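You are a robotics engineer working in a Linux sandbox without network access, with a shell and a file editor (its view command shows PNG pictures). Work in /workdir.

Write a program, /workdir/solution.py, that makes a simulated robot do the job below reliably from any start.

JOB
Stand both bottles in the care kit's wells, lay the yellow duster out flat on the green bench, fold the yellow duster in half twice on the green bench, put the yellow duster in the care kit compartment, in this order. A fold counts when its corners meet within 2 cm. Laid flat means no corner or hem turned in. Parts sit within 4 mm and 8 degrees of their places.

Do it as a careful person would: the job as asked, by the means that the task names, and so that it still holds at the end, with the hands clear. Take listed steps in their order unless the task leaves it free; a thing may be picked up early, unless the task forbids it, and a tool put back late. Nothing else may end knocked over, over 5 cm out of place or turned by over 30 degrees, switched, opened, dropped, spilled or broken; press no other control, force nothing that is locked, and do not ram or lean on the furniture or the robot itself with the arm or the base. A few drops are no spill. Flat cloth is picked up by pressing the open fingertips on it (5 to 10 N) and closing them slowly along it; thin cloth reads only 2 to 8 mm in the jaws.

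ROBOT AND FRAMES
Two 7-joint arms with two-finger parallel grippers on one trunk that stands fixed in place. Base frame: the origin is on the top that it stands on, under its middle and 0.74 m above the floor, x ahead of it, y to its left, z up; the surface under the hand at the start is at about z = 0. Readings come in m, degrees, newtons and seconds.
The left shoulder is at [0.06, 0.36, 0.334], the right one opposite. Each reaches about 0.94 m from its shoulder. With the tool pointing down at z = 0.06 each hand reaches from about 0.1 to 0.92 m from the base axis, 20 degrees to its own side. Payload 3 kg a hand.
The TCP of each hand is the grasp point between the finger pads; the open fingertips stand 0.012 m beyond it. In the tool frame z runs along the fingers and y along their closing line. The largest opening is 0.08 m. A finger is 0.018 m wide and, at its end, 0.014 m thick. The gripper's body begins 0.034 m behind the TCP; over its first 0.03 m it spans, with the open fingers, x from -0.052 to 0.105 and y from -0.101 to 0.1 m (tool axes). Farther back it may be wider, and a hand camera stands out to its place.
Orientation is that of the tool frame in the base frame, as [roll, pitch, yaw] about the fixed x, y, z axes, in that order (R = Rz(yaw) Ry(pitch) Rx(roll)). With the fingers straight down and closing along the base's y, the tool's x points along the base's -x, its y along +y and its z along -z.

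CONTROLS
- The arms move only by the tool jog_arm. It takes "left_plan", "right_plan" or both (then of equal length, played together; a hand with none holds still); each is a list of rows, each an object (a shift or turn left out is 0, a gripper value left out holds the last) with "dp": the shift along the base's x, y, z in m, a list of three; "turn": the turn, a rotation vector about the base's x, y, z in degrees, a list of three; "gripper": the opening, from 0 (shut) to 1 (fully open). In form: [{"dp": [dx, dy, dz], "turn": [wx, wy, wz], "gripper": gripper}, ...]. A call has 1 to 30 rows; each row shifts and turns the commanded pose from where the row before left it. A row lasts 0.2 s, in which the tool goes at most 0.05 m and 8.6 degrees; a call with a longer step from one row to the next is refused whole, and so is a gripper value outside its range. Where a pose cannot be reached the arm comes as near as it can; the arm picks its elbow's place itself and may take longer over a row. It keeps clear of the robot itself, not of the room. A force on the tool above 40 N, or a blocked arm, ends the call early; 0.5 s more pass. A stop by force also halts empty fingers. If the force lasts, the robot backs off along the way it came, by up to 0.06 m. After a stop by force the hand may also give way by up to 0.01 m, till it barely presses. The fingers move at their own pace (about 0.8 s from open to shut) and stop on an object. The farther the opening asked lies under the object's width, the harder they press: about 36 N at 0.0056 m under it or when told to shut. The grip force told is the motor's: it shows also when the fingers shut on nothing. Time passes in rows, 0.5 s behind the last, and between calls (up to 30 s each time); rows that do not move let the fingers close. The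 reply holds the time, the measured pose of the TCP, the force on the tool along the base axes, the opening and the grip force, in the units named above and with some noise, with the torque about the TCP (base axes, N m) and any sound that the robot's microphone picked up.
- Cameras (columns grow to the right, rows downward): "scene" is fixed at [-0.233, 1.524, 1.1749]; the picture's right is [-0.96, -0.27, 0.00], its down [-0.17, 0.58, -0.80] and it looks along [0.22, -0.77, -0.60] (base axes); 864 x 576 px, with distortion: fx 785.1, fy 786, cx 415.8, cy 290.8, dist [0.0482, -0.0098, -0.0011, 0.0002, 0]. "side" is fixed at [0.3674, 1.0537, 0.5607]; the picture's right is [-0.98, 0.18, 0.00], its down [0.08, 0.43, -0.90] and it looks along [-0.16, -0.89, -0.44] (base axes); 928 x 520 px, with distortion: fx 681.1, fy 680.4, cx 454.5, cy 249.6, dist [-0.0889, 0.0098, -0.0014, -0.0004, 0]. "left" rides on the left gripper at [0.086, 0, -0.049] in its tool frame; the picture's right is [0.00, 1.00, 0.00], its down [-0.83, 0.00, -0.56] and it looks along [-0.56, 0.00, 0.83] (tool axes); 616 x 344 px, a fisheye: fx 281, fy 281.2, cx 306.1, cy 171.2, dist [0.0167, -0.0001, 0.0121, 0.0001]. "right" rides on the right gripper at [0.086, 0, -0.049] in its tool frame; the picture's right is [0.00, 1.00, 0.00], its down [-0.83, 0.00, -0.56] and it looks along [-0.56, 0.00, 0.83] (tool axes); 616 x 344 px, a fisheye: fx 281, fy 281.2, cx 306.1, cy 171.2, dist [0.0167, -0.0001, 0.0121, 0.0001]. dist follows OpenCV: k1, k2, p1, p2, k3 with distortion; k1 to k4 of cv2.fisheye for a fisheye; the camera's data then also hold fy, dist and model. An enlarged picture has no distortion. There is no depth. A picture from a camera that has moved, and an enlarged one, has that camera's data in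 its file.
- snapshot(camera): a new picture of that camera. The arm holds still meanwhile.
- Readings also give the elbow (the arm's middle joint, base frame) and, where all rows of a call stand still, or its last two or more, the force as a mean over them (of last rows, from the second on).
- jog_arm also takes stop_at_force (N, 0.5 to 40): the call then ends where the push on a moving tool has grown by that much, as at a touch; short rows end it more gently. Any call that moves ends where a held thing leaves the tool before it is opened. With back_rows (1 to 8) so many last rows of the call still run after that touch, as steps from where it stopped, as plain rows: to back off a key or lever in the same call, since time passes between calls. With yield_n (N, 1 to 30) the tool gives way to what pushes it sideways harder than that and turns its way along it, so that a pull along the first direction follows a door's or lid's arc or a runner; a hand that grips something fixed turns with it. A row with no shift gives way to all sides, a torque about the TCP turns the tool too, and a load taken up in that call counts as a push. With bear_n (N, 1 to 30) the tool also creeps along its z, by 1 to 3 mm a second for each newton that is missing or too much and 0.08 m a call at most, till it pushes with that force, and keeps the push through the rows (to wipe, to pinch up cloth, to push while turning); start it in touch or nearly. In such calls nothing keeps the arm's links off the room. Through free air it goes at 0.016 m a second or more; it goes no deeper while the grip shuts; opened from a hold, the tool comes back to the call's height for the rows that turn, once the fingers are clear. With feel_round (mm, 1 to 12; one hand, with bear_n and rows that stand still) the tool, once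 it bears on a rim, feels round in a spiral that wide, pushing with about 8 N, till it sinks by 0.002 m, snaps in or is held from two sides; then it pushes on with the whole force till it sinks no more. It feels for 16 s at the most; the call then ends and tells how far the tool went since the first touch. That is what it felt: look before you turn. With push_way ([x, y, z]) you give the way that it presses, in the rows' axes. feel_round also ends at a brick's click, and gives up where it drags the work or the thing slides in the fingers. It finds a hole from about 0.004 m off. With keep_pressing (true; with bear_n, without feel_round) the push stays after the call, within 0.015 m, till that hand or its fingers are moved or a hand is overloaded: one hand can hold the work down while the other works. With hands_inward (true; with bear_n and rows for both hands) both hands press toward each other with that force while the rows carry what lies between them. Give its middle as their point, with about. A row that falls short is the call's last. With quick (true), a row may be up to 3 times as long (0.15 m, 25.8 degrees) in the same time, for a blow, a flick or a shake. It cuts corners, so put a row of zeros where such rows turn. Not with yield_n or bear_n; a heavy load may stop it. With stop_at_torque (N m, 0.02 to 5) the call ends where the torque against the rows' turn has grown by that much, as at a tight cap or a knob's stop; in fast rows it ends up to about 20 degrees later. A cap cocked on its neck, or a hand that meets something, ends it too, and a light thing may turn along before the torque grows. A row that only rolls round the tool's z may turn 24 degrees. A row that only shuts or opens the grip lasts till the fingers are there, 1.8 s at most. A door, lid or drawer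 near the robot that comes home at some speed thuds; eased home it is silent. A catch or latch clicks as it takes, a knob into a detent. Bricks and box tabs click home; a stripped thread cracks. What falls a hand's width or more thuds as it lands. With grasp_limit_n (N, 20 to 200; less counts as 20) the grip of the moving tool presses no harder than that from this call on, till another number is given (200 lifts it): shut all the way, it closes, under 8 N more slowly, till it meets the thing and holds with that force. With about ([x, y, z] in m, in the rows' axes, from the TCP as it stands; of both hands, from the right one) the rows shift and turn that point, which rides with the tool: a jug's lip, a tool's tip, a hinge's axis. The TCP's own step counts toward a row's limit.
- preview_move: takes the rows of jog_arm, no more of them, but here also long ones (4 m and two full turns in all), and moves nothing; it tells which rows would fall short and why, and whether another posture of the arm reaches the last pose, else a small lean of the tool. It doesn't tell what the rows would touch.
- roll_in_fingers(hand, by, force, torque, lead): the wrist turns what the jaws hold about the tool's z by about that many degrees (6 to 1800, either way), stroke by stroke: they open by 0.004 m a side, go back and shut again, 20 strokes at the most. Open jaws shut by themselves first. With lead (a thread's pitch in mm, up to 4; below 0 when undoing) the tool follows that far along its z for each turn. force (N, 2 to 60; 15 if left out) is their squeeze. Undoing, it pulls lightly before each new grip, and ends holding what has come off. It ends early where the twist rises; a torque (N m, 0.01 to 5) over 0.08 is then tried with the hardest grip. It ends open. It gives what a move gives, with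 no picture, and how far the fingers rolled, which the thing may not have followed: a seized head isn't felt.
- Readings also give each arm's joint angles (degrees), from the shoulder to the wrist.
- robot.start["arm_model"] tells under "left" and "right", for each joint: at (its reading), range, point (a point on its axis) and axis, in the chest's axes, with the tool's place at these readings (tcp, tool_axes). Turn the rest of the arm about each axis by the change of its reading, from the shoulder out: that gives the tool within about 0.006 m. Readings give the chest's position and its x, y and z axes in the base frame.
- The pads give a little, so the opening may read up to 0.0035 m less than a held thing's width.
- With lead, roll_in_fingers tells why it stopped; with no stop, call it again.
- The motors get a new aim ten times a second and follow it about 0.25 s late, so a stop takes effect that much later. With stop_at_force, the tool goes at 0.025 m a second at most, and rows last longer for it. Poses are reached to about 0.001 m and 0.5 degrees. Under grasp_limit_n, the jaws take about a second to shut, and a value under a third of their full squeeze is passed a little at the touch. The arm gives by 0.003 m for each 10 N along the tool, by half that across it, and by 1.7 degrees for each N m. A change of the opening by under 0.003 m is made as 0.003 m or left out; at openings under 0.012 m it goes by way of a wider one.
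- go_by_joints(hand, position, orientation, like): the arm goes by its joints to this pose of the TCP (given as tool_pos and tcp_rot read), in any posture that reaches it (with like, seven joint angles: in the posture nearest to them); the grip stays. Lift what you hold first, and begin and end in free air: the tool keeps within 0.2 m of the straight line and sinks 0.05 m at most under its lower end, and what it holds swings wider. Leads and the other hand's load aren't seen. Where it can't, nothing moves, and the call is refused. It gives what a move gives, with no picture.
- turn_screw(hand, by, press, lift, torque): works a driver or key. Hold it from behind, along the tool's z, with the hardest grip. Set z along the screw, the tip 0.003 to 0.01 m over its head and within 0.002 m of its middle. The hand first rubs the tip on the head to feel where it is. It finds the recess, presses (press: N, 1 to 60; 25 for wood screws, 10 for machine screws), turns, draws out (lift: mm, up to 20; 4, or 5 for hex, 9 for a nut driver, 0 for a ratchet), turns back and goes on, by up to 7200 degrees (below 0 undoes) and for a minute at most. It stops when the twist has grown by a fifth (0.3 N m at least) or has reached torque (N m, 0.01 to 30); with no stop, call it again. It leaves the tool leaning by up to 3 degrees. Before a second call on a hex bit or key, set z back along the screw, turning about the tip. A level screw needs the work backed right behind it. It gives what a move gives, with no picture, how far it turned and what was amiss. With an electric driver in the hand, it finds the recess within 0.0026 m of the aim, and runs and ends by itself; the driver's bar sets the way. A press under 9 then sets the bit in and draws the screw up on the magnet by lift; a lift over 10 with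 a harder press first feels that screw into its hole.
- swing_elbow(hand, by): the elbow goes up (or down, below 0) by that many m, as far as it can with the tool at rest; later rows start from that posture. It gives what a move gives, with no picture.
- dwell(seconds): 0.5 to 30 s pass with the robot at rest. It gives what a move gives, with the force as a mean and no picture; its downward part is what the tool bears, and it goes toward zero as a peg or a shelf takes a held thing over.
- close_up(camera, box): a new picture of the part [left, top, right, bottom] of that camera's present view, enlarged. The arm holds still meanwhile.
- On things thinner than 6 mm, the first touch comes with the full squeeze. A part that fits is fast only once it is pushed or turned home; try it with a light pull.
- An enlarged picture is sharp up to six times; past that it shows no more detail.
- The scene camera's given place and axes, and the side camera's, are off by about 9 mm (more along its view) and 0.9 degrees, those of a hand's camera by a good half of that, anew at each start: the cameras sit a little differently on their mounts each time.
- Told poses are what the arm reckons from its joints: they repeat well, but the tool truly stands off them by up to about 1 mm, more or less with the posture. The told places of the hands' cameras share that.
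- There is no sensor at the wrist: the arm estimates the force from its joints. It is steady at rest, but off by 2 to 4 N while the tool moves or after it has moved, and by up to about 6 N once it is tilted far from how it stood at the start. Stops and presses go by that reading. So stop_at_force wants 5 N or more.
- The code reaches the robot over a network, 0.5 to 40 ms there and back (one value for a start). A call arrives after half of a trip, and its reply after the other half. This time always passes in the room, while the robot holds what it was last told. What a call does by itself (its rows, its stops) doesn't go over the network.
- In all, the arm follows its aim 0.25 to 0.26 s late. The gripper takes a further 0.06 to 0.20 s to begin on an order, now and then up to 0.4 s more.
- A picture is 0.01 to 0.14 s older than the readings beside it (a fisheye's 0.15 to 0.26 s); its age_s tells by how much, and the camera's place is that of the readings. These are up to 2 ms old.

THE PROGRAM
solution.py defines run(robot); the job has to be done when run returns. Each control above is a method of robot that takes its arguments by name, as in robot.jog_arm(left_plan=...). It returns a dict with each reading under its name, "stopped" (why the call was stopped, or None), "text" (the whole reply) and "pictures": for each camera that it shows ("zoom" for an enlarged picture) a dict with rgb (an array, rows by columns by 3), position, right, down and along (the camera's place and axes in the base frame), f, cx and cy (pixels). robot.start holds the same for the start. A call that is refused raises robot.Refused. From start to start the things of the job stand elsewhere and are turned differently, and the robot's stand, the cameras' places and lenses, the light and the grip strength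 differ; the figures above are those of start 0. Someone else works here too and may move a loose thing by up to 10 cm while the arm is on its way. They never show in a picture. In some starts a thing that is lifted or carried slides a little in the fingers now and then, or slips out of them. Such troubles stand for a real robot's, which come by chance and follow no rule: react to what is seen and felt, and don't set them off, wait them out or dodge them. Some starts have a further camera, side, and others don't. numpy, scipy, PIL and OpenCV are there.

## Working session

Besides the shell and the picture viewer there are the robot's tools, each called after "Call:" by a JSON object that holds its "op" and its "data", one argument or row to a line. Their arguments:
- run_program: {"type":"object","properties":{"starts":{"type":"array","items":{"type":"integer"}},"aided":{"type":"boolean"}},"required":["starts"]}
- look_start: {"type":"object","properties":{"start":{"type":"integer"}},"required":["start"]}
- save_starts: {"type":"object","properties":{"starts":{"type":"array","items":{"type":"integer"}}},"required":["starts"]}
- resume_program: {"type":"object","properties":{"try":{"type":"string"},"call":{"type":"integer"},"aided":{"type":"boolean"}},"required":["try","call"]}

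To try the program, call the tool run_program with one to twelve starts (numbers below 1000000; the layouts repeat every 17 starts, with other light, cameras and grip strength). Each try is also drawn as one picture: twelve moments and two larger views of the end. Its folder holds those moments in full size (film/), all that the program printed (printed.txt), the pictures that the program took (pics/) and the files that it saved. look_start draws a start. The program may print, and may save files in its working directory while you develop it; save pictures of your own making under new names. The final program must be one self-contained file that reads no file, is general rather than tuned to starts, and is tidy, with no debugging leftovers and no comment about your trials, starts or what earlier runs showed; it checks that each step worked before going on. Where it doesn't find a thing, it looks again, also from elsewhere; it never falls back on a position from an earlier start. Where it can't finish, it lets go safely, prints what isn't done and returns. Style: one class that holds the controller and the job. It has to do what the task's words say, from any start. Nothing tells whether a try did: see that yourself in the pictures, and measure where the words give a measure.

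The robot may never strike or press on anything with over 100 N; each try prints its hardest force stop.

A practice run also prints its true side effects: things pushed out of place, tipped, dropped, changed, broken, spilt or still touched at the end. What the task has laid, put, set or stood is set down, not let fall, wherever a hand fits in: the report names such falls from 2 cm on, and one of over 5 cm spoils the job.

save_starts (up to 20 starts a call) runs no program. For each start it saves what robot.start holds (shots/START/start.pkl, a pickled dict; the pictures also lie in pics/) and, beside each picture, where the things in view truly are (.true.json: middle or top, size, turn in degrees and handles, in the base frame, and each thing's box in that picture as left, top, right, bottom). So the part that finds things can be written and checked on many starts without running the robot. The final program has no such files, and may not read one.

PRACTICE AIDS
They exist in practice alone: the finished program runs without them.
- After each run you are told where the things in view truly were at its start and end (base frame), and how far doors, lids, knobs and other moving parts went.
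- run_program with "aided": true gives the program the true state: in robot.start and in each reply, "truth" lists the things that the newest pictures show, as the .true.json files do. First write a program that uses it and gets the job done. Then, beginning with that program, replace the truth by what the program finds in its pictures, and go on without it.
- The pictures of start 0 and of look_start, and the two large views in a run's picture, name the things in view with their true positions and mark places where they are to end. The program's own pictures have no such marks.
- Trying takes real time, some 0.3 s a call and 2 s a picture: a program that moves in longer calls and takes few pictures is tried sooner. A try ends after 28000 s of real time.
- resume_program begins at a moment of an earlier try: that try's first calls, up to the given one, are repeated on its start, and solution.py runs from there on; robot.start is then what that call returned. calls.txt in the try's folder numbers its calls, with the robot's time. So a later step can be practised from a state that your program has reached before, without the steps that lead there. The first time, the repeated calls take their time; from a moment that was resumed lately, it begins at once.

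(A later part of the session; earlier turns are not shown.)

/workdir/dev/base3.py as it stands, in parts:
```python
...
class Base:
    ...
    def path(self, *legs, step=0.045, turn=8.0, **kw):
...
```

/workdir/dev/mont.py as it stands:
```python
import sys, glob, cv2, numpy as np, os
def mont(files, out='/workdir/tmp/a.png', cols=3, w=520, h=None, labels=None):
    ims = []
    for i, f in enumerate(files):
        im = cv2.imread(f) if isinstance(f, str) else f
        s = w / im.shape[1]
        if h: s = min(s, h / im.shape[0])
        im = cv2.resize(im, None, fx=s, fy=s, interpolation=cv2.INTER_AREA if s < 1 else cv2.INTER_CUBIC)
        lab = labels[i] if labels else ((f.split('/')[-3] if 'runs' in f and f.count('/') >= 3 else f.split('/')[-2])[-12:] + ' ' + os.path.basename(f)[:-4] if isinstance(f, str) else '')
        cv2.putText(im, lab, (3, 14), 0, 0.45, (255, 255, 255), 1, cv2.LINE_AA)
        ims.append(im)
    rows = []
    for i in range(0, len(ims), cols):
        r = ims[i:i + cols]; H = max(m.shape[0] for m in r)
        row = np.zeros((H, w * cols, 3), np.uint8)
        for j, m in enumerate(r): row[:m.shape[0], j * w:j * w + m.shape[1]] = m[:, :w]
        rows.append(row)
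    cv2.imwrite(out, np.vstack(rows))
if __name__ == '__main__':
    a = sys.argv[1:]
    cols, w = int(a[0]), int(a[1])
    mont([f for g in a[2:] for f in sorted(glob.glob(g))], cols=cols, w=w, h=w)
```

```bash
cd /workdir; cat dev/e_study_land.py | head -50; cat > tmp/chain.py <<'E'
import numpy as np
A=0.0158
def simulate(rows, n, curl, dh, mu, drag, tau=0.1, stiff=1.0, dt=0.0006, curl2=None, trace=False):
    """rows: (R,2) hand aims (forward, height of top vertex) each 0.2 s. batch arrays curl (deg, + = tip points forward), dh, mu, drag"""
    B=len(curl); g=9.81
    m=np.ones(n+1); m[-1]=0.5; w=1/m; w[0]=0
    k=stiff*(0.5*g*A)/0.31; ty=np.radians(40)
    X=np.zeros((B,n+1,2)); X[:,:,0]=rows[0,0]; X[:,:,1]=rows[0,1]+dh[:,None]-A*np.arange(n+1)
    V=np.zeros_like(X); th0=np.zeros((B,n-1)); th0[:,-1]=np.radians(curl)
    if curl2 is not None: th0[:,-2]=np.radians(curl2)
    T=0.2*(len(rows)-1); p1=rows[0].copy(); p2=rows[0].copy(); tr=[]
    prev=np.zeros((B,n-1))
    for s in range(int((T+1.4)/dt)):
        t=s*dt-0.6
        aim=np.array([np.interp(t,0.2*np.arange(len(rows)),rows[:,i]) for i in (0,1)])
        p1+=(aim-p1)*dt/tau; p2+=(p1-p2)*dt/tau
        E=X[:,1:]-X[:,:-1]; L2=(E**2).sum(-1)
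        th=np.arctan2(E[:,:-1,0]*E[:,1:,1]-E[:,:-1,1]*E[:,1:,0],(E[:,:-1]*E[:,1:]).sum(-1))
        th=prev+(th-prev+np.pi)%(2*np.pi)-np.pi
        th0=np.clip(th0,th-ty,th+ty)
        M=-k*(th-th0)-k*0.01*(th-prev)/dt-20*k*np.sign(th)*np.maximum(np.abs(th)-3.0,0); prev=th
        N=np.stack([-E[...,1],E[...,0]],-1)/L2[...,None]
        F=np.zeros_like(X)
        a=M[...,None]*N[:,1:]; b=M[...,None]*N[:,:-1]
        F[:,2:]+=a; F[:,1:-1]-=a+b; F[:,:-2]+=b
        V+=dt*(F*w[:,None]-np.array([0,g])-(drag[:,None,None]+(8 if t<0 else 0))*V)
        P=X+dt*V; P[:,0,0]=p2[0]; P[:,0,1]=p2[1]+dh
        for it in range(2):
            for o in (0,1):
                i=np.arange(o,n,2); d=P[:,i+1]-P[:,i]; l=np.linalg.norm(d,axis=-1,keepdims=True)
                c=d*(1-A/l)/(w[i]+w[i+1])[:,None]
                P[:,i]+=c*w[i][:,None]; P[:,i+1]-=c*w[i+1][:,None]
            pen=np.maximum(-P[...,1],0); P[...,1]+=pen
            sl=P[...,0]-X[...,0]; P[...,0]-=np.clip(sl,-mu[:,None]*pen,mu[:,None]*pen)
        V=(P-X)/dt; X=P
        if trace and s%80==0: tr.append(X.copy())
    E=X[:,1:]-X[:,:-1]
    tuck=(E[:,-4:,0]>0).any(1)
    return (tuck,X,tr)
def rows_of(stops,steps):
    out=[np.array(stops[0],float)]
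    for s,st in zip(stops[1:],steps):
        s=np.array(s,float); b=out[-1]; r=max(1,int(np.ceil(np.linalg.norm(s-b)/st-1e-6)))
        out+=[b+(s-b)*i/r for i in range(1,r+1)]
    return np.array(out)
import itertools
def table(rows,n,name,curls=(0,15,25,33,40),dhs=(-0.01,0,0.01),mus=(0.4,0.7,1.0),drags=(0.5,3.0),**kw):
    G=np.array(list(itertools.product(curls,dhs,mus,drags)))
    t,X,_=simulate(rows,n,*G.T,**kw)
    t=t.reshape(len(curls),len(dhs),len(mus),len(drags))
    print(f'{name:34s} all {t.mean():.2f} by curl',t.mean((1,2,3)).round(2),'dh',t.mean((0,2,3)).round(2),'mu',t.mean((0,1,3)).round(2),'drag',t.mean((0,1,2)).round(2),flush=True)
    return t
if __name__=='__main__':
    n=16;L=n*A;tr=0.283
    S=[(0,L+0.05),(0,L+0.015),(0.09,L-0.03),(0.67*tr,0.45*L),(tr,0.024)]
    for st in (0.02,0.035,0.05,0.1,0.15): table(rows_of(S,[0.035]+[st]*3),n,f'spread now {st}')
    n=8;L=n*A;tr=1.25*L+0.05
    S=[(0,L+0.05),(0,L+0.02),(0.04,L-0.01),(0.58*tr,L/2),(tr-0.025,0.012)]
    for st in (0.02,0.05,0.1,0.15): table(rows_of(S,[0.02]+[st]*3),n,f'F1 now {st}')
E
time python3 tmp/chain.py
```

```text
def variant():
    import os, re
    return int(re.search(r'(\d+)_start', os.getcwd()).group(1)) if re.search(r'(\d+)_start', os.getcwd()) else 0

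def side(j, tag, save=True, hand=RIGHT, width=300, back=0.0):
    j.peeks = getattr(j, 'peeks', 0) + 1
    j.move({h: j.aim[h] for h in HANDS})
    p = j.measured(hand); q = p[:3].copy(); q[2] = 0.025; q[0] -= back; q[1] -= 0.015
    v = j.picture(hand, q, width)
    if save: cv2.imwrite(f'g{j.peeks:03d}_{tag}.jpg', v['rgb'][..., ::-1])
    C = np.array(j.robot.truth['yellow duster']['own_corners'])
    D = np.linalg.norm(C[:, None] - C, axis=2).max()
    log('RES side', tag, np.round((C - [p[0], p[1], 0]) * 1000).astype(int).tolist(), round(D * 1000), p[:3], [j.state[h + '_opening'] for h in HANDS], round(time.time() - j.robot.t0))

def run(robot):
    j = resumed(robot); j.peeking = False
    d = j.see_duster()
    inset, w, O = 0.025, 0.074, {LEFT: 0.005, RIGHT: 0.007}
    f = d['frame']; x = f[:, 0].mean(); y0, y1 = np.sort(f[:, 1])[:2].mean(), np.sort(f[:, 1])[2:].mean(); L = d['size'][1]
    poses = {LEFT: pose_of((x, y1 - 0.016), 0.014, -90, -18, 0, w), RIGHT: pose_of((x, y0 + inset), 0.014, 90, -18, 0, w)}
    j.hover(j.above(poses, 0.05))
    pressed = j.press(poses, 0.016, 0.003)
    j.move({h: changed(p, opening=O[h]) for h, p in pressed.items()}, {'rows': 4})
    side(j, 'pinched', False)
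    Lh = (L - w) / 2 + 0.016
    F = np.array([1.0, 0])
    def at(dx, z, tip=27, tilt=0.0, dy=0.0):
        shrink = 0.5 * (0.122 - np.sqrt(0.122 ** 2 - tilt ** 2))
        return {h: tipped(changed(p, xy=p[:2] + [dx, dy - SIDE[h] * shrink], z=z + (tilt if h == RIGHT else 0) - min(tilt, 0), opening=O[h]), F, tip) for h, p in poses.items()}
    j.move(at(0, 0.04, 5), at(-0.005, 0.09, 15), at(-0.03, Lh + 0.02, 27), {**at(-0.15, Lh + 0.02, 27), 'step': 0.02}, at(-0.15, Lh + 0.012, 27), step=0.012)
    side(j, 'hang', width=200)
    for dx, dz in ((-0.11, 0.002), (-0.07, -0.007), (-0.035, -0.014), (-0.005, -0.024), (0.025, -0.048)):
        j.move(at(dx, Lh + dz), step=0.02); side(j, f'z{round(dz*1000)}', width=200, back=0.02)
    j.move(at(0.065, 0.048), {**at(0.078, 0.038), 'step': 0.01}, step=0.024); side(j, 'laid', back=0.08)
    for name, tilt, step in (('tilt15', 0.015, 0.024), ('tilt30', 0.03, 0.024), ('tilt-15', -0.015, 0.024), ('tilt45', 0.045, 0.024), ('tilt30fast', 0.03, 0.045), ('plain', 0, 0.024)):
        j.move(at(0.03, 0.1), at(-0.04, Lh + 0.025), at(-0.15, Lh + 0.025, tilt=tilt), at(-0.15, Lh + 0.012, tilt=tilt), {'rows': 2}, step=0.03)
        side(j, name + '_hang', False)
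        low = Lh - 0.018 - abs(tilt)
        j.move(at(-0.015, low, tilt=tilt), at(0.02, low - 0.027, tilt=tilt * 0.7), at(0.065, 0.048), {**at(0.078, 0.038), 'step': 0.01}, step=step)
        side(j, name, back=0.08)
spread now 0.02                    all 0.50 by curl [0.   0.44 0.5  0.78 0.78] dh [0.17 0.53 0.8 ] mu [0.7 0.4 0.4] drag [0.51 0.49]
spread now 0.035                   all 0.01 by curl [0.   0.   0.   0.   0.06] dh [0.   0.   0.03] mu [0.03 0.   0.  ] drag [0.02 0.  ]
spread now 0.05                    all 0.02 by curl [0.   0.   0.   0.   0.11] dh [0.   0.   0.07] mu [0.07 0.   0.  ] drag [0.02 0.02]
spread now 0.1                     all 0.03 by curl [0.   0.   0.06 0.06 0.06] dh [0.1 0.  0. ] mu [0.1 0.  0. ] drag [0.   0.07]
spread now 0.15                    all 0.40 by curl [0.06 0.44 0.5  0.5  0.5 ] dh [0.83 0.37 0.  ] mu [0.43 0.4  0.37] drag [0.27 0.53]
F1 now 0.02                        all 0.46 by curl [0.   0.28 0.56 0.67 0.78] dh [0.5  0.63 0.23] mu [0.73 0.43 0.2 ] drag [0.53 0.38]
F1 now 0.05                        all 0.01 by curl [0.   0.   0.   0.   0.06] dh [0.   0.   0.03] mu [0.03 0.   0.  ] drag [0.02 0.  ]
F1 now 0.1                         all 0.00 by curl [0. 0. 0. 0. 0.] dh [0. 0. 0.] mu [0. 0. 0.] drag [0. 0.]
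F1 now 0.15                        all 0.00 by curl [0. 0. 0. 0. 0.] dh [0. 0. 0.] mu [0. 0. 0.] drag [0. 0.]
real	0m22.447s
user	0m22.200s
sys	0m0.047s
```

```bash
cd /workdir; cat > tmp/chain2.py <<'E'
import sys; sys.path.insert(0,'/workdir/tmp')
from chain import *
rng=np.random.default_rng(0)
B=160
def batch(dhs):
    r=np.random.default_rng(1)
    return dict(curl=r.uniform(15,42,B),dh=r.uniform(*dhs,B),mu=r.uniform(0.35,1.0,B),drag=r.choice([0.3,1.5,4.0],B),curl2=r.choice([0,0,20,40],B).astype(float))
def ev(name,rows,n,dhs,**kw):
    b=batch(dhs); out=[]
    for tau,stiff in ((0.06,1.0),(0.12,1.0),(0.1,2.0)):
        t,X,_=simulate(rows,n,tau=tau,stiff=stiff,**b)
        E=X[:,1:]-X[:,:-1]; slack=(A+E[:,3:,0]).sum(1)
        q=np.digitize(b['dh'],np.linspace(*dhs,4)[1:-1])
        out.append(f"{t.mean():.2f} {[round(float(t[q==i].mean()),1) for i in range(3)]} sl {np.mean(slack[~t]>0.008):.2f}")
    print(f'{name:22s}',' | '.join(out),flush=True)
if sys.argv[1]=='F1':
    n=8;L=n*A;tr=1.25*L+0.05;D=(-0.012,0.012)
    S=[(0,L+0.05),(0,L+0.02),(0.04,L-0.01),(0.58*tr,L/2),(tr-0.025,0.012)]
    for st in (0.02,0.035,0.05): ev(f'now {st}',rows_of(S,[0.02]+[st]*3),n,D)
    def R(*r): return np.array([(0,L+0.03),(0,L+0.016),(0,L+0.016)]+[(x,L*a+b) for x,a,b in r])
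    ev('45x4',R((0.042,1,-0.01),(0.08,1,-0.042),(0.116,1,-0.076),(0.155,0,0.026),(0.183,0,0.012)),n,D)
    ev('45 shallow',R((0.046,1,-0.003),(0.09,1,-0.026),(0.128,1,-0.058),(0.16,0,0.032),(0.183,0,0.012)),n,D)
    ev('q 70',R((0.07,1,-0.02),(0.13,1,-0.07),(0.165,0,0.03),(0.183,0,0.012)),n,D)
    ev('q 90',R((0.09,1,-0.035),(0.145,0,0.045),(0.17,0,0.025),(0.183,0,0.012)),n,D)
    ev('q 110',R((0.11,1,-0.05),(0.15,0,0.04),(0.17,0,0.025),(0.183,0,0.012)),n,D)
    ev('q 130',R((0.125,1,-0.07),(0.155,0,0.035),(0.17,0,0.025),(0.183,0,0.012)),n,D)
else:
    n=16;L=n*A;tr=0.283;D=(-0.028,0.012)
    S=[(0,L+0.05),(0,L+0.015),(0.09,L-0.03),(0.67*tr,0.45*L),(tr,0.024)]
    for st in (0.035,0.05): ev(f'now {st}',rows_of(S,[0.035]+[st]*3),n,D)
    def R(*r): return np.array([(0,L+0.05),(0,L+0.032),(0,L+0.032)]+[(x,L*a+b) for x,a,b in r])
    S=[(0,L+0.05),(0,L+0.032),(0.11,L-0.04),(0.7*tr,0.45*L),(tr,0.024)]
    for st in (0.035,0.05): ev(f'higher {st}',rows_of(S,[0.035]+[st]*3),n,D)
    ev('q 70',R((0.07,1,-0.01),(0.13,1,-0.06),(0.18,1,-0.12),(0.22,0,0.085),(0.255,0,0.05),(0.283,0,0.024)),n,D)
    ev('q 90',R((0.09,1,-0.02),(0.16,1,-0.085),(0.205,0,0.11),(0.235,0,0.075),(0.26,0,0.045),(0.283,0,0.024)),n,D)
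    ev('q 110',R((0.11,1,-0.04),(0.18,1,-0.11),(0.215,0,0.1),(0.24,0,0.07),(0.26,0,0.045),(0.283,0,0.024)),n,D)
    ev('q 125',R((0.125,1,-0.05),(0.2,1,-0.14),(0.225,0,0.085),(0.245,0,0.06),(0.265,0,0.04),(0.283,0,0.024)),n,D)
E
(python3 tmp/chain2.py F1 > tmp/c1.txt &  python3 tmp/chain2.py S > tmp/c2.txt; wait); cat tmp/c1.txt tmp/c2.txt
```

```text
now 0.02               0.78 [0.7, 0.9, 0.7] sl 0.00 | 0.81 [0.9, 0.9, 0.6] sl 0.00 | 0.36 [0.4, 0.3, 0.3] sl 0.01
now 0.035              0.37 [0.2, 0.3, 0.7] sl 0.00 | 0.53 [0.5, 0.5, 0.6] sl 0.00 | 0.22 [0.2, 0.1, 0.4] sl 0.00
now 0.05               0.01 [0.0, 0.0, 0.0] sl 0.00 | 0.12 [0.1, 0.1, 0.2] sl 0.00 | 0.05 [0.1, 0.0, 0.1] sl 0.00
45x4                   0.04 [0.1, 0.0, 0.1] sl 0.00 | 0.21 [0.1, 0.1, 0.4] sl 0.00 | 0.07 [0.1, 0.0, 0.2] sl 0.01
45 shallow             0.06 [0.0, 0.0, 0.2] sl 0.00 | 0.14 [0.0, 0.1, 0.4] sl 0.00 | 0.12 [0.1, 0.0, 0.3] sl 0.02
q 70                   0.00 [0.0, 0.0, 0.0] sl 0.00 | 0.00 [0.0, 0.0, 0.0] sl 0.00 | 0.01 [0.0, 0.0, 0.0] sl 0.00
q 90                   0.00 [0.0, 0.0, 0.0] sl 0.00 | 0.00 [0.0, 0.0, 0.0] sl 0.00 | 0.00 [0.0, 0.0, 0.0] sl 0.00
q 110                  0.00 [0.0, 0.0, 0.0] sl 0.00 | 0.01 [0.0, 0.0, 0.0] sl 0.00 | 0.00 [0.0, 0.0, 0.0] sl 0.00
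q 130                  0.00 [0.0, 0.0, 0.0] sl 0.00 | 0.01 [0.0, 0.0, 0.0] sl 0.00 | 0.00 [0.0, 0.0, 0.0] sl 0.00
now 0.035              0.41 [0.9, 0.1, 0.2] sl 0.00 | 0.52 [1.0, 0.2, 0.3] sl 0.00 | 0.42 [0.7, 0.1, 0.5] sl 0.00
now 0.05               0.42 [0.9, 0.1, 0.2] sl 0.00 | 0.57 [1.0, 0.2, 0.5] sl 0.00 | 0.46 [0.7, 0.2, 0.5] sl 0.00
higher 0.035           0.45 [0.7, 0.1, 0.7] sl 0.00 | 0.61 [0.8, 0.3, 0.8] sl 0.00 | 0.45 [0.3, 0.3, 0.8] sl 0.01
higher 0.05            0.27 [0.7, 0.0, 0.1] sl 0.00 | 0.34 [0.7, 0.1, 0.3] sl 0.00 | 0.26 [0.3, 0.1, 0.4] sl 0.02
q 70                   0.26 [0.8, 0.0, 0.0] sl 0.00 | 0.29 [0.8, 0.0, 0.0] sl 0.00 | 0.18 [0.5, 0.0, 0.0] sl 0.04
q 90                   0.22 [0.6, 0.0, 0.0] sl 0.02 | 0.28 [0.8, 0.0, 0.0] sl 0.00 | 0.06 [0.2, 0.0, 0.0] sl 0.06
q 110                  0.28 [0.6, 0.2, 0.0] sl 0.02 | 0.43 [1.0, 0.2, 0.0] sl 0.00 | 0.09 [0.2, 0.0, 0.0] sl 0.05
q 125                  0.28 [0.6, 0.2, 0.0] sl 0.02 | 0.51 [1.0, 0.4, 0.0] sl 0.00 | 0.09 [0.3, 0.0, 0.0] sl 0.07
```

```bash
cd /workdir; awk '/RES note 13 corners/,/RES note 15/' runs/068_start2/log.txt | cut -c1-150; awk '/RES note 12 fold1/,/RES note 16/' runs/068_start4/log.txt | cut -c1-170
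```

```text
RES note 13 corners 7.7 1.055 0.95 call 282 rt 1679
  #283 jog_arm rt=1681 t=510.7 | l2 [0.537, 0.1392, 0.0242] F=[0.0, -0.6, 0.1] o=0.0439 g=0.0 | r2 [0.2559, 0.1429, 0.024] F=[1.0, -0.9, -0.6] o=0.043
  #284 jog_arm rt=1687 t=512.6 | l5 [0.5369, 0.1395, 0.0143] F=[2.9, 2.2, 3.1] o=0.0439 g=0.1
  !! stopped in row 5 (left hand): the force on the tool changed by as much as was asked; the commanded pose now lies on the row's line, as far along 
  #285 jog_arm rt=1693 t=514.5 | r5 [0.2566, 0.1439, 0.0151] F=[-0.2, 0.9, 0.4] o=0.0437 g=0.1
  !! stopped in row 5 (right hand): the force on the tool changed by as much as was asked; the commanded pose now lies on the row's line, as far along
touch {'left': np.float64(0.0025), 'right': np.float64(0.0031)}
  #286 jog_arm rt=1696 t=515.2 | l1 [0.5372, 0.1394, 0.014] F=[1.6, 3.4, 5.8] o=0.0437 g=0.0 | r1 [0.2559, 0.143, 0.0149] F=[3.0, 1.2, 5.2] o=0.0437 g
  #287 jog_arm rt=1734 t=523.4 | l6 [0.5373, 0.1392, 0.014] F=[2.5, 2.6, 5.0] o=0.0023 g=43.1 | r6 [0.256, 0.1427, 0.0149] F=[1.6, -0.2, 3.4] o=0.0037
RES pinch 0 {'left': (0.0023, 43.1, array([   0.537,    0.139, -177.507,    0.   ,    0.044])), 'right': (0.0037, 43.1, array([ 0.256,  0.143, -1.081,
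  #288 jog_arm rt=1759 t=527.0 | l15 [0.5897, 0.16, 0.3057] F=[1.0, 1.7, 0.5] o=0.0023 g=43.5 | r15 [0.5895, -0.1216, 0.306] F=[0.1, -1.2, 0.3] o=0.00
  #289 jog_arm rt=1763 t=528.1 | l6 [0.5895, 0.1619, 0.3059] F=[-0.4, -0.2, 0.0] o=0.0023 g=43.2 | r6 [0.5894, -0.1219, 0.3053] F=[1.6, 2.7, 0.0] o=0.
  !! stopped in row 3 (right hand): the force on the tool changed by as much as was asked; the commanded pose now lies on the row's line, as far along
RES stretch 0.281 0.28 [-0.4, -0.2, 0.0] [1.6, 2.7, 0.0]
  #290 jog_arm rt=1789 t=532.4 | l18 [0.3075, 0.1582, 0.0197] F=[0.6, -6.0, 1.6] o=0.0023 g=43.0 | r18 [0.3064, -0.1191, 0.0199] F=[3.2, 7.4, 0.5] o=0
  #291 jog_arm rt=1794 t=533.1 | l1 [0.3073, 0.1583, 0.0197] F=[0.9, -5.9, 1.5] o=0.0023 g=43.0 | r1 [0.3065, -0.1191, 0.0199] F=[3.1, 7.5, 0.4] o=0.0
  #292 jog_arm rt=1800 t=534.5 | l4 [0.3074, 0.1578, 0.0169] F=[1.4, -3.4, 6.7] o=0.0023 g=43.6
  #293 jog_arm rt=1807 t=536.1 | r4 [0.3067, -0.1188, 0.0177] F=[3.5, 2.9, 3.8] o=0.0035 g=43.0
  !! stopped in row 4 (right hand): the force on the tool changed by as much as was asked; the commanded pose now lies on the row's line, as far along
touch {'left': np.float64(0.0039), 'right': np.float64(0.004)}
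  #294 jog_arm rt=1810 t=536.9 | l1 [0.3067, 0.1569, 0.0181] F=[1.2, -3.0, 0.9] o=0.0023 g=43.0 | r1 [0.3073, -0.1196, 0.017] F=[2.0, 4.5, 6.9] o=0.00
  #295 jog_arm rt=1816 t=538.4 | l5 [0.2846, 0.158, 0.0182] F=[0.8, 2.1, 0.5] o=0.0455 g=0.0 | r5 [0.2852, -0.1212, 0.0166] F=[5.2, 0.3, 8.9] o=0.0458
  #296 jog_arm rt=1821 t=540.0 | l5 [0.2848, 0.1583, 0.1031] F=[0.9, -1.3, 0.0] o=0.0455 g=0.0 | r5 [0.2845, -0.1226, 0.0987] F=[2.3, 0.1, -1.1] o=0.0
  #297 go_by_joints rt=1825 t=542.5
   swing right [ 0.5  -0.37  0.3   0.   10.    0.    0.08] [ -1.216 -10.668  -0.    133.786  -0.232  66.87   -1.106] [-0.6, -10.8, -0.5, 133.9, -0.4, 
  #298 go_by_joints rt=1828 t=544.7
   swing left [ 0.385  0.02   0.378  0.    26.     0.     0.08 ] [ 39.307  -2.949   0.    113.674  16.117  89.958  36.335] [52.4, -3.2, -12.8, 113.7, 
  #299 jog_arm rt=1829 t=545.8 | l1 [0.3847, 0.0204, 0.3777] F=[0.9, 0.1, -0.7] o=0.0796 g=0.1 | r1 [0.5, -0.3702, 0.3001] F=[2.8, -1.0, -0.4] o=0.079
  #300 close_up rt=1831 t=None
   truth [[0.258, -0.122, 0.001], [0.274, 0.161, 0.001], [0.567, 0.173, 0.001], [0.557, -0.128, 0.001]] open 0.93 top 0.017 sides [0.283 0.293 0.301 0
flat? [0.304 0.32 ] 0.95 [0.002 0.001 0.003 0.003]
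  option tug 10.4 [0.306 0.299 0.306 0.299] [1.338 1.082 0.999 1.315] 0.042403449568394175
  #301 go_by_joints rt=1836 t=548.9
   swing left [ 0.5   0.37  0.3   0.   10.    0.    0.08] [ -1.215 -10.667  -0.    133.782  -0.233  66.888  -1.105] [-0.7, -10.7, -0.5, 133.9, -0.3, 6
  #302 go_by_joints rt=1839 t=551.4
   swing right [ 0.313  0.154  0.1   92.64  10.     0.     0.05 ] [ 64.789  27.906  -0.    115.038  -6.467  46.09  -22.995] [62.8, 28.0, 2.0, 115.0, -
  #303 go_by_joints rt=1841 t=553.1
   swing left [  0.527   0.164   0.1   -87.36   32.      0.      0.05 ] [ 30.336  24.304  -0.    122.004 -32.039  56.94  -33.733] [29.5, 24.4, 0.9, 12
  #304 jog_arm rt=1843 t=554.1 | l2 [0.5272, 0.1641, 0.0542] F=[0.4, -0.3, 0.3] o=0.0497 g=0.0 | r2 [0.3136, 0.1543, 0.0534] F=[0.9, 0.2, -0.1] o=0.04
RES note 14 tug 10.4 1.025 0.93 call 304 rt 1843
  #305 jog_arm rt=1845 t=554.9 | l1 [0.5272, 0.1631, 0.024] F=[1.9, 0.7, 1.2] o=0.0497 g=0.0 | r1 [0.3138, 0.1542, 0.0232] F=[1.6, -0.6, -0.3] o=0.049
  #306 jog_arm rt=1849 t=556.6 | l5 [0.5272, 0.1635, 0.0169] F=[-1.4, -1.1, 2.0] o=0.0497 g=0.0
  !! stopped in row 5 (left hand): the force on the tool changed by as much as was asked; the commanded pose now lies on the row's line, as far along 
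  #307 jog_arm rt=1854 t=558.2 | r5 [0.3138, 0.1548, 0.0153] F=[0.2, -0.8, 3.1] o=0.0499 g=0.0
touch {'left': np.float64(0.003), 'right': np.float64(0.0023)}
  #308 jog_arm rt=1858 t=559.0 | l1 [0.5272, 0.164, 0.0167] F=[-0.7, -1.3, 2.8] o=0.0497 g=0.0 | r1 [0.314, 0.1544, 0.0155] F=[0.9, 0.9, 1.5] o=0.0499
  #309 jog_arm rt=1862 t=560.3 | l4 [0.5242, 0.2058, 0.0168] F=[-0.3, -0.7, 4.2] o=0.0497 g=0.1 | r4 [0.3117, 0.1967, 0.0152] F=[2.6, -2.1, 3.6] o=0.0
  #310 jog_arm rt=1867 t=562.1 | l6 [0.5249, 0.2066, 0.0997] F=[0.2, 0.8, -1.6] o=0.0497 g=0.0 | r6 [0.3114, 0.1963, 0.1002] F=[0.3, 0.9, 0.3] o=0.049
  #311 go_by_joints rt=1871 t=564.3
   swing left [ 0.5   0.37  0.3   0.   10.    0.    0.08] [ -1.215 -10.667  -0.    133.782  -0.233  66.888  -1.105] [-1.4, -10.6, 0.1, 133.7, 0.0, 66.
  #312 go_by_joints rt=1874 t=567.3
   swing right [ 0.5  -0.37  0.3   0.   10.    0.    0.08] [ -1.216 -10.668  -0.    133.786  -0.232  66.87   -1.106] [1.6, -10.8, -2.8, 134.0, -0.6, 6
  #313 go_by_joints rt=1878 t=569.8
   swing left [ 0.455  0.019  0.378  0.    26.     0.     0.08 ] [ 34.932   7.144   0.    100.963  14.56   93.574  33.047] [33.0, 6.9, 2.0, 101.3, 14.
  #314 jog_arm rt=1881 t=571.7 | l1 [0.455, 0.0186, 0.3782] F=[2.2, 1.4, 1.7] o=0.0796 g=0.0 | r1 [0.4998, -0.3701, 0.2995] F=[1.9, 0.6, -1.0] o=0.079
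  #315 close_up rt=1882 t=None
   truth [[0.257, -0.081, 0.001], [0.272, 0.203, 0.001], [0.564, 0.214, 0.001], [0.555, -0.087, 0.001]] open 0.93 top 0.017 sides [0.284 0.292 0.301 0
flat? [0.305 0.318] 0.951 [0.001 0.001 0.002 0.002]
  option tug 15.34 [0.299 0.295 0.299 0.295] [1.22  1.684 0.912 0.942] 0.04040774221257323
  #316 go_by_joints rt=1887 t=575.1
   swing left [ 0.5   0.37  0.3   0.   10.    0.    0.08] [ -1.215 -10.667  -0.    133.782  -0.233  66.888  -1.105] [-0.7, -10.4, -0.5, 133.5, -0.1, 6
  #317 go_by_joints rt=1891 t=577.6
   swing right [ 0.325  0.186  0.1   94.852 10.     0.     0.05 ] [ 65.193  32.447  -0.    107.109  -6.507  49.329 -25.032] [63.5, 32.6, 1.8, 106.8, -
RES refused it found no way there; nothing moved left [  0.525   0.203   0.1   -85.148  32.      0.      0.05 ] [ 26.43   22.064  -0.    125.848 -33.5
  #318 go_by_joints rt=1895 t=579.7
   swing left [ 0.5   0.37  0.36  0.   10.    0.    0.08] [ -1.208 -13.745   0.    127.836  -0.221  75.912  -1.136] [-0.7, -13.6, -0.5, 127.6, -0.1, 7
RES refused it found no way there; nothing moved left [  0.525   0.203   0.1   -85.148  32.      0.      0.05 ] [ 26.43   22.064  -0.    125.848 -33.5
  #319 go_by_joints rt=1897 t=581.0
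   swing left [ 0.5   0.37  0.42  0.   10.    0.    0.08] [ -1.201 -15.139   0.    120.396  -0.215  84.746  -1.163] [-0.7, -15.0, -0.5, 120.3, -0.1, 8
RES refused it found no way there; nothing moved left [  0.525   0.203   0.1   -85.148  32.      0.      0.05 ] [ 26.43   22.064  -0.    125.848 -33.5
  #320 jog_arm rt=1900 t=582.4 | r4 [0.3243, 0.1057, 0.2401] F=[1.6, -0.8, -0.9] o=0.0798 g=0.1
  #321 go_by_joints rt=1902 t=583.7
   swing left [ 0.5   0.37  0.48  0.   10.    0.    0.08] [ -1.195 -14.91    0.    111.404  -0.214  93.509  -1.189] [-0.7, -14.8, -0.5, 111.3, -0.1, 9
  #322 go_by_joints rt=1904 t=585.1
   swing right [ 0.325  0.186  0.1   94.852 10.     0.     0.05 ] [ 65.193  32.447  -0.    107.109  -6.507  49.329 -25.032] [63.7, 32.5, 1.6, 107.0, -
RES refused it found no way there; nothing moved left [  0.525   0.203   0.1   -85.148  32.      0.      0.05 ] [ 26.43   22.064  -0.    125.848 -33.5
  #323 go_by_joints rt=1907 t=587.9
   swing left [  0.525   0.203   0.24  -85.148  32.      0.      0.05 ] [ 27.885   6.737  -0.    124.032 -28.259  70.327 -42.578] [26.7, 6.8, 1.2, 123
RES refused it found no way there; nothing moved left [  0.525   0.203   0.1   -85.148  32.      0.      0.05 ] [ 26.43   22.064  -0.    125.848 -33.5
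RES travel failed {'left': array([  0.525,   0.203,   0.054, -85.148,  32.   ,   0.   ,   0.05 ]), 'right': array([ 0.325,  0.186,  0.053, 94.852, 10.
  merits 0 [(np.float64(2.4), 'corners'), (np.float64(1.9), 'corners'), (np.float64(1.3), 'frame'), (np.float64(1.3), 'frame')] [ 0.9  0.4  1.5 -0.4 -
  option corners 16.39 (array([0.435, 0.02 ]), array([1., 0.]))
  option corners 9.69 (array([0.434, 0.02 ]), array([ 0.906, -0.423]))
  #324 go_by_joints rt=1917 t=593.5
   swing right [ 0.264 -0.062  0.1   -1.457 10.     0.     0.044] [ 54.786   1.109  -0.    158.901  18.669  26.803  39.053] [55.6, 1.1, -0.8, 159.0, 1
  #325 go_by_joints rt=1922 t=596.2
   swing left [ 0.561 -0.055  0.1    1.536  0.     0.     0.044] [ 39.66   35.174   0.    104.216  -0.003  40.615  41.196] [39.9, 35.0, -0.3, 104.5, 0
  #326 jog_arm rt=1925 t=598.1 | l1 [0.5601, -0.0545, 0.1002] F=[0.0, 1.5, 0.2] o=0.0437 g=0.0 | r1 [0.2647, -0.0626, 0.0997] F=[1.5, -0.1, -0.7] o=0.
RES note 15 corners 9.7 1.026 0.93 call 326 rt 1925
RES note 12 fold1 3.8 1.097 1.0 call 232 rt 1674
RES fold1 [0.4  0.03] [0. 1.] curling [[ 0.25  -0.151]
 [ 0.545  0.178]] laid [1. 0.] 0.047980130226179085
  #233 go_by_joints rt=1678 t=481.8
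   swing left [ 0.536  0.018  0.1    2.879 10.     0.     0.044] [ 34.451  29.369   0.    112.672   8.385  46.25   31.081] [36.0, 29.5, -1.6, 112.4, 9.6, 46.7, 30.3] [ 0.
  #234 go_by_joints rt=1681 t=483.3
   swing right [ 0.379 -0.183  0.3    1.439  0.     0.     0.062] [ 29.009 -30.617  -0.    153.77   -0.002  56.838  27.568] [28.0, -30.6, 1.2, 153.8, 0.3, 56.8, 27.6] [-0
  #235 go_by_joints rt=1683 t=485.1
   swing right [0.258 0.004 0.1   2.879 0.    0.    0.044] [ 61.445   6.247   0.    153.607  -0.002  20.138  58.566] [55.6, 6.3, 5.4, 153.6, -1.0, 20.1, 59.2] [ 0.    -0.
  #236 jog_arm rt=1685 t=486.2 | l1 [0.5362, 0.0179, 0.0998] F=[-0.8, -0.6, -0.5] o=0.0437 g=0.0 | r1 [0.2582, 0.0037, 0.1] F=[-1.1, -1.2, -0.3] o=0.044 g=0.0
  #237 jog_arm rt=1686 t=487.2 | l2 [0.5361, 0.0182, 0.0289] F=[-1.9, 0.0, 1.1] o=0.0437 g=0.1 | r2 [0.2572, 0.0039, 0.0288] F=[-0.5, -1.9, -0.1] o=0.044 g=0.1
  #238 jog_arm rt=1691 t=488.9 | l6 [0.5366, 0.0176, 0.0151] F=[-1.8, 0.1, 5.3] o=0.0437 g=0.1
  #239 jog_arm rt=1698 t=491.0 | r6 [0.2584, 0.0038, 0.0157] F=[-0.3, -0.6, -0.6] o=0.044 g=0.1
  !! stopped in row 6 (right hand): the force on the tool changed by as much as was asked; the commanded pose now lies on the row's line, as far along as the tool got [] 
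touch {'left': np.float64(0.0024), 'right': np.float64(0.0027)}
  #240 jog_arm rt=1701 t=491.8 | l1 [0.5366, 0.0176, 0.0153] F=[-0.4, -0.1, 1.5] o=0.0437 g=0.0 | r1 [0.2579, 0.0039, 0.0155] F=[1.0, -0.9, 1.9] o=0.044 g=0.2
  #241 jog_arm rt=1744 t=504.0 | l6 [0.5367, 0.0176, 0.0154] F=[-1.3, 0.6, 1.6] o=0.0029 g=4.8 | r6 [0.2581, 0.0041, 0.0154] F=[-1.5, -0.3, 4.5] o=0.0023 g=38.5
  #242 jog_arm rt=1749 t=505.4 | l4 [0.5367, 0.0174, 0.0171] F=[-1.4, 0.7, -0.7] o=0.0029 g=4.8
  #243 jog_arm rt=1753 t=506.7 | l4 [0.5365, 0.0174, 0.019] F=[-1.2, -0.5, 0.2] o=0.0029 g=4.8
  #244 jog_arm rt=1758 t=508.0 | l4 [0.5364, 0.0176, 0.0215] F=[-0.3, 1.1, 0.0] o=0.0029 g=5.0
RES pinch 0 {'left': (0.0029, 5.0, array([ 0.536,  0.018,  2.879, 10.   ,  0.044])), 'right': (0.0023, 39.3, array([ 0.258,  0.004,  2.879, 10.   ,  0.044]))}
  #245 jog_arm rt=1772 t=511.4 | l14 [0.5371, -0.033, 0.1413] F=[-0.8, 0.5, -0.4] o=0.0029 g=5.4 | r14 [0.2583, -0.0426, 0.139] F=[1.5, 0.3, -1.9] o=0.0023 g=39.2
  #246 jog_arm rt=1779 t=513.3 | l7 [0.5393, -0.1333, 0.2013] F=[-1.5, -0.2, 0.4] o=0.0029 g=4.8 | r7 [0.2603, -0.1352, 0.1989] F=[-0.8, -0.6, 0.3] o=0.0023 g=38.6
  #247 jog_arm rt=1784 t=514.6 | l4 [0.5426, -0.1352, 0.2015] F=[-3.9, -0.5, 0.2] o=0.0029 g=4.6 | r4 [0.2561, -0.134, 0.199] F=[3.4, -2.6, -1.8] o=0.0023 g=39.3
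  !! stopped in row 4 (right hand): the force on the tool changed by as much as was asked; the commanded pose now lies on the row's line, as far along as the tool got [] 
RES stretch 0.278 0.283 [-3.9, -0.5, 0.2] [3.4, -2.6, -1.8]
  #248 jog_arm rt=1807 t=519.5 | l21 [0.5413, 0.089, 0.0208] F=[-2.4, -0.9, 1.0] o=0.0029 g=4.4 | r21 [0.2588, 0.0872, 0.0203] F=[-0.3, -0.6, 0.6] o=0.0023 g=39.1
  #249 jog_arm rt=1813 t=521.4 | l7 [0.5417, 0.1291, 0.0236] F=[-0.6, 0.5, -0.3] o=0.0561 g=0.2 | r7 [0.2592, 0.1274, 0.024] F=[-0.3, -1.3, -1.7] o=0.0558 g=0.0
  #250 jog_arm rt=1816 t=523.0 | l5 [0.5417, 0.1297, 0.1008] F=[-0.8, -0.1, 0.6] o=0.0561 g=0.1 | r5 [0.2582, 0.1271, 0.0998] F=[-2.0, 0.1, -1.7] o=0.0558 g=0.1
  #251 go_by_joints rt=1819 t=525.1
   swing left [ 0.5   0.37  0.3   0.   10.    0.    0.08] [ -1.22  -10.656   0.    133.774  -0.232  66.881  -1.118] [0.7, -10.7, -1.8, 133.8, -0.6, 66.8, -1.0] [ 0.     0
  #252 go_by_joints rt=1824 t=528.3
   swing right [ 0.5  -0.37  0.3   0.   10.    0.    0.08] [ -1.224 -10.669  -0.    133.775  -0.234  66.883  -1.115] [-0.7, -10.8, -0.5, 133.9, -0.4, 66.6, -1.0] [ 0.    
  #253 go_by_joints rt=1826 t=530.0
   swing left [ 0.44   0.03   0.378  0.    26.     0.     0.08 ] [ 34.944   3.749   0.    105.331  14.556  92.626  32.807] [34.0, 3.6, 1.0, 105.5, 14.4, 92.4, 33.1] [-0.0
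  #254 jog_arm rt=1828 t=531.2 | l1 [0.4392, 0.0297, 0.3778] F=[-2.6, 0.0, 1.3] o=0.08 g=0.0 | r1 [0.4999, -0.3705, 0.2998] F=[-1.5, -0.4, -1.7] o=0.0798 g=0.2
  #255 close_up rt=1829 t=None
   truth [[0.233, -0.032, 0.001], [0.238, -0.039, 0.001], [0.55, -0.052, 0.003], [0.548, -0.049, 0.001]] open 0.51 top 0.014 sides [0.009 0.312 0.004 0.315]
RES RESULT F1  d01 d23 d12 d30 d02 d13 [  9.   4. 312. 315. 318. 310.] [0.162 0.322] 0.96
RES note 13 F1 0 0.556 0.51 call 255 rt 1830
RES note 14 fold2 4.7 0.556 0.51 call 255 rt 1830
  #256 go_by_joints rt=1836 t=535.8
   swing left [  0.523   0.113   0.1   -92.563 -18.     -0.      0.048] [  27.485   18.67     0.     134.208   41.415   25.064 -102.593] [24.6, 18.6, 2.9, 134.5, 40.4, 24
  #257 go_by_joints rt=1840 t=538.7
   swing right [  0.52   -0.067   0.1    87.122 -18.     -0.      0.048] [ 32.807  20.572   0.    131.945  41.986  22.037 -92.779] [30.6, 20.5, 2.2, 132.3, 40.4, 21.2, -9
  #258 jog_arm rt=1843 t=540.6 | l2 [0.5222, 0.0808, 0.0533] F=[1.1, 0.7, 0.9] o=0.048 g=0.0 | r2 [0.5195, -0.034, 0.0534] F=[-1.2, -0.6, -1.2] o=0.0478 g=0.2
  #259 preview_move rt=1843 t=None
  #260 jog_arm rt=1845 t=541.4 | l1 [0.523, 0.0808, 0.0296] F=[-1.2, -1.0, 0.5] o=0.048 g=0.1 | r1 [0.5206, -0.035, 0.0296] F=[-0.8, -0.3, -1.1] o=0.0478 g=0.0
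  #261 jog_arm rt=1850 t=543.4 | l6 [0.5236, 0.081, 0.017] F=[-1.1, 1.4, 1.8] o=0.048 g=0.1
  !! stopped in row 6 (left hand): the force on the tool changed by as much as was asked; the commanded pose now lies on the row's line, as far along as the tool got [] q
  #262 jog_arm rt=1859 t=545.4 | r6 [0.521, -0.0347, 0.0178] F=[-0.9, -2.2, 0.6] o=0.0478 g=0.5
  !! stopped in row 6 (right hand): the force on the tool changed by as much as was asked; the commanded pose now lies on the row's line, as far along as the tool got [] 
touch {'left': np.float64(0.0036), 'right': np.float64(0.0042)}
  #263 jog_arm rt=1862 t=546.2 | l1 [0.5233, 0.081, 0.0167] F=[-0.5, 0.5, 3.7] o=0.048 g=0.4 | r1 [0.5199, -0.0353, 0.0174] F=[-0.2, -0.8, 3.4] o=0.0477 g=0.1
  #264 jog_arm rt=1871 t=547.9 | l6 [0.4994, 0.0818, 0.0169] F=[0.0, -0.3, 6.1] o=0.0025 g=14.4 | r6 [0.4966, -0.0339, 0.0176] F=[1.8, 0.6, 3.4] o=0.0024 g=39.1
RES pinch 0 {'left': (0.0025, 14.4, array([  0.523,   0.081, -92.563, -18.   ,   0.048])), 'right': (0.0024, 39.1, array([  0.52 ,  -0.035,  87.122, -18.   ,   0.048]))}
  #265 jog_arm rt=1895 t=551.5 | l15 [0.3217, 0.0906, 0.045] F=[-1.3, -0.6, 2.3] o=0.0023 g=13.7 | r15 [0.315, -0.0247, 0.0444] F=[1.0, -1.8, -0.3] o=0.0024 g=39.0
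  #266 jog_arm rt=1903 t=553.2 | l5 [0.3155, 0.0907, 0.1001] F=[-0.1, 1.7, 0.7] o=0.0303 g=0.1 | r5 [0.3084, -0.0246, 0.0993] F=[1.5, -0.9, -0.6] o=0.0304 g=0.0
  #267 jog_arm rt=1905 t=553.9 | l1 [0.3179, 0.123, 0.1] F=[-1.0, -0.1, 0.5] o=0.0303 g=0.0 | r1 [0.3073, -0.0575, 0.0998] F=[0.6, -0.6, -0.5] o=0.0304 g=0.1
  #268 go_by_joints rt=1909 t=557.0
   swing right [ 0.5  -0.37  0.3   0.   10.    0.    0.08] [ -1.224 -10.669  -0.    133.775  -0.234  66.883  -1.115] [-1.0, -10.8, -0.2, 133.9, -0.2, 66.7, -0.8] [-0.   -
  #269 go_by_joints rt=1914 t=560.7
   swing left [ 0.354  0.035  0.378  0.    26.     0.     0.08 ] [ 40.171  -8.699   0.    120.208  16.427  88.976  36.884] [38.8, -8.7, 1.2, 120.2, 16.8, 89.1, 36.7] [-0.
  #270 jog_arm rt=1916 t=562.1 | l1 [0.3544, 0.0355, 0.3775] F=[0.0, -0.5, 2.0] o=0.08 g=0.0 | r1 [0.4998, -0.3701, 0.2999] F=[-0.3, 0.2, -2.6] o=0.08 g=0.1
  #271 close_up rt=1917 t=None
   truth [[0.232, -0.031, 0.001], [0.237, -0.038, 0.001], [0.304, -0.042, 0.006], [0.44, 0.056, 0.001]] open 0.29 top 0.033 sides [0.009 0.067 0.168 0.225]
RES RESULT F2  d01 d23 d12 d30 d02 d13 [  9. 168.  67. 225.  73. 224.] [0.171 0.202] 0.82
RES note 15 F2 0 0.314 0.29 call 271 rt 1918
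RES wipe 0.9 [ 0.35  -0.013] [-0.999  0.047]
  #272 go_by_joints rt=1921 t=564.7
   swing left [ 0.5   0.37  0.3   0.   10.    0.    0.08] [ -1.22  -10.656   0.    133.774  -0.232  66.881  -1.118] [-0.6, -10.5, -0.7, 133.6, -0.2, 67.1, -1.2] [-0.     
  #273 go_by_joints rt=1925 t=566.9
   swing right [ 0.346 -0.013  0.1   87.279 10.     0.     0.008] [ 51.605  12.393  -0.    141.234 -10.187  34.941 -26.881] [49.5, 12.5, 2.1, 141.2, -10.9, 35.1, -26.4] [
  #274 jog_arm rt=1927 t=568.4 | r2 [0.3456, -0.0126, 0.0533] F=[-2.1, -2.1, -1.6] o=0.0079 g=0.1
  #275 jog_arm rt=1928 t=569.1 | r1 [0.3461, -0.0129, 0.0316] F=[-1.8, -0.3, -0.9] o=0.0079 g=0.1
  #276 jog_arm rt=1933 t=571.0 | r6 [0.3465, -0.0125, 0.0167] F=[-0.8, -2.1, 1.5] o=0.0079 g=0.0
  !! stopped in row 6 (right hand): the force on the tool changed by as much as was asked; the commanded pose now lies on the row's line, as far along as the tool got [] 
touch {'right': np.float64(0.0037)}
  #277 jog_arm rt=1936 t=571.8 | r1 [0.3461, -0.0125, 0.0165] F=[0.7, -1.1, 4.4] o=0.0079 g=0.1
  #278 jog_arm rt=1946 t=574.7 | r12 [0.3098, -0.01, 0.0169] F=[0.7, -1.1, 3.4] o=0.0796 g=0.1
  #279 jog_arm rt=1950 t=575.6 | r2 [0.3089, -0.0112, 0.0999] F=[-1.0, -0.3, -1.4] o=0.08 g=0.1
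RES wipe 1.3 [0.355 0.08 ] [-0.999  0.047]
  #280 go_by_joints rt=1953 t=577.2
   swing right [ 0.351  0.081  0.1   87.279 10.     0.     0.008] [ 57.541  22.086   0.001 125.073  -7.432  41.777 -23.806] [55.0, 22.2, 2.4, 124.9, -8.6, 42.1, -23.4] [ 
  #281 jog_arm rt=1954 t=578.7 | r2 [0.351, 0.0804, 0.053] F=[-1.3, -0.9, -1.9] o=0.0073 g=0.0
  #282 jog_arm rt=1956 t=579.6 | r1 [0.3513, 0.0804, 0.0311] F=[-2.5, -1.0, -1.0] o=0.0073 g=0.1
  #283 jog_arm rt=1961 t=581.3 | r6 [0.352, 0.0811, 0.0195] F=[-1.8, -0.6, 1.9] o=0.0073 g=0.0
  !! stopped in row 6 (right hand): the force on the tool changed by as much as was asked; the commanded pose now lies on the row's line, as far along as the tool got [] 
touch {'right': np.float64(0.0065)}
  #284 jog_arm rt=1964 t=582.0 | r1 [0.3516, 0.081, 0.0193] F=[0.0, 0.4, 2.8] o=0.0073 g=0.1
  #285 jog_arm rt=1979 t=585.0 | r12 [0.3165, 0.0825, 0.0188] F=[2.0, -1.1, 3.4] o=0.08 g=0.0
  #286 jog_arm rt=1984 t=586.1 | r2 [0.3146, 0.0812, 0.099] F=[-1.7, -0.9, -1.4] o=0.08 g=0.1
  #287 go_by_joints rt=1989 t=588.8
   swing right [ 0.5  -0.37  0.3   0.   10.    0.    0.08] [ -1.224 -10.669  -0.    133.775  -0.234  66.883  -1.115] [-0.4, -10.7, -0.8, 133.8, -0.5, 66.8, -1.0] [ 0.    
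  #288 go_by_joints rt=1991 t=590.8
   swing left [ 0.374  0.036  0.378  0.    26.     0.     0.08 ] [ 38.666  -6.212   0.    117.385  15.894  89.688  35.63 ] [37.0, -6.2, 1.6, 117.4, 15.9, 89.8, 35.8] [-0.
  #289 close_up rt=1992 t=None
   truth [[0.225, -0.023, 0.001], [0.228, -0.029, 0.001], [0.218, -0.016, 0.003], [0.429, 0.062, 0.001]] open 0.29 top 0.03 sides [0.007 0.017 0.225 0.221]
RES RESULT F2  d01 d23 d12 d30 d02 d13 [  7. 225.  17. 221.  10. 221.] [0.161 0.198] 0.87
RES note 16 F2 0 0.307 0.29 call 289 rt 1993
```

```bash
cd /workdir; for d in runs/06[0-8]_start*; do grep -h -A40 'RES note [0-9]* fold2' $d/log.txt | grep -E 'RES pinch|RESULT F2|^touch' | head -4 | sed -e 's/np.float64//g; s/array(\[[^]]*\])//g' | cut -c1-110 | tr '\n' ' ' | sed "s|^|$d |; s/RES RESULT F2  d01 d23 d12 d30 d02 d13//g"; grep -q fold2 $d/log.txt && echo; done; python3 dev/mont.py 6 320 'runs/068_start4/n1[3-6].jpg' 'runs/068_start10/n1[4-7].jpg' 'runs/068_start8/n2[0-3].jpg' 'runs/068_start15/n19.jpg' 'runs/068_start15/n2[0-4].jpg' 'runs/068_start14/n1[3-8].jpg'
```

```text
runs/063_start13 touch {'left': (0.0032), 'right': (0.0032)} RES pinch 0 {'left': (0.0035, 16.5, ), 'right': (0.0041, 45.3, )} touch {'right': (0.0061)} touch {'right': (0.0048)} 
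runs/065_start0 touch {'left': (0.0037), 'right': (0.004)} RES pinch 0 {'left': (0.003, 35.9, ), 'right': (0.0067, 27.1, )} touch {'left': (0.0032)} RES pinch 1 {'left': (0.0041, 36.0, )} 
runs/065_start3 touch {'left': (0.0041), 'right': (0.0035)} RES pinch 0 {'left': (0.0028, 11.5, ), 'right': (0.0028, 9.3, )} touch {'left': (0.0038), 'right': (0.0035)} RES pinch 1 {'left': (0.0046, 26.8, ), 'right': (0.0115, 26.6, )} 
runs/065_start4 touch {'left': (0.0037), 'right': (0.004)} RES pinch 0 {'left': (0.0024, 15.2, ), 'right': (0.0051, 25.0, )} touch {'left': (0.0032)} RES pinch 1 {'left': (0.0048, 8.8, )} 
runs/065_start5 touch {'left': (0.0032), 'right': (0.0038)} RES pinch 0 {'left': (0.0031, 21.0, ), 'right': (0.0049, 13.3, )} touch {'right': (0.0043)} 
runs/065_start6 touch {'left': (0.0036), 'right': (0.0028)} RES pinch 0 {'left': (0.0025, 13.0, ), 'right': (0.0025, 21.7, )} touch {'left': (0.0035), 'right': (0.0025)} RES pinch 1 {'left': (0.0038, 12.2, ), 'right': (0.0023, 41.0, )} 
runs/065_start7 touch {'left': (0.0034), 'right': (0.003)} RES pinch 0 {'left': (0.003, 35.0, ), 'right': (0.0029, 15.7, )} touch {'left': (0.0033), 'right': (0.0029)} RES pinch 1 {'left': (0.0044, 34.7, ), 'right': (0.0061, 4.1, )} 
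runs/068_start10 touch {'left': (0.0034), 'right': (0.0036)} RES pinch 0 {'left': (0.0021, 38.3, ), 'right': (0.0025, 19.3, )}  [154.  13. 215.  73.  82. 212.] [0.167 0.189] 0.86 touch {'right': (0.0037)} 
runs/068_start14 touch {'left': (0.0023), 'right': (0.0043)} RES pinch 0 {'left': (0.0024, 40.2, ), 'right': (0.0039, 40.3, )}  [20. 33. 51. 52. 64. 50.] [0.159 0.178] 0.97 touch {'right': (0.0058)} 
runs/068_start15 touch {'left': (0.003), 'right': (0.0036)} RES pinch 0 {'left': (0.0029, 12.8, ), 'right': (0.0034, 32.1, )}  [12.  5. 77. 80. 85. 73.] [0.156 0.168] 0.93 touch {'right': (0.0051)} 
runs/068_start4 touch {'left': (0.0036), 'right': (0.0042)} RES pinch 0 {'left': (0.0025, 14.4, ), 'right': (0.0024, 39.1, )}  [  9. 168.  67. 225.  73. 224.] [0.171 0.202] 0.82 touch {'right': (0.0037)} 
runs/068_start8 touch {'left': (0.0038), 'right': (0.0037)} RES pinch 0 {'left': (0.0052, 9.0, ), 'right': (0.0034, 42.3, )}  [70. 49. 22.  8. 50. 70.] [0.159 0.163] 0.96 touch {'right': (0.0045)} 
runs/068_start9 touch {'left': (0.0039), 'right': (0.0038)} RES pinch 0 {'left': (0.0034, 9.1, ), 'right': (0.0025, 25.8, )}  [152.  85.  87.  35.  68. 158.] [0.161 0.17 ] 0.93 touch {'right': (0.0072)} 
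```

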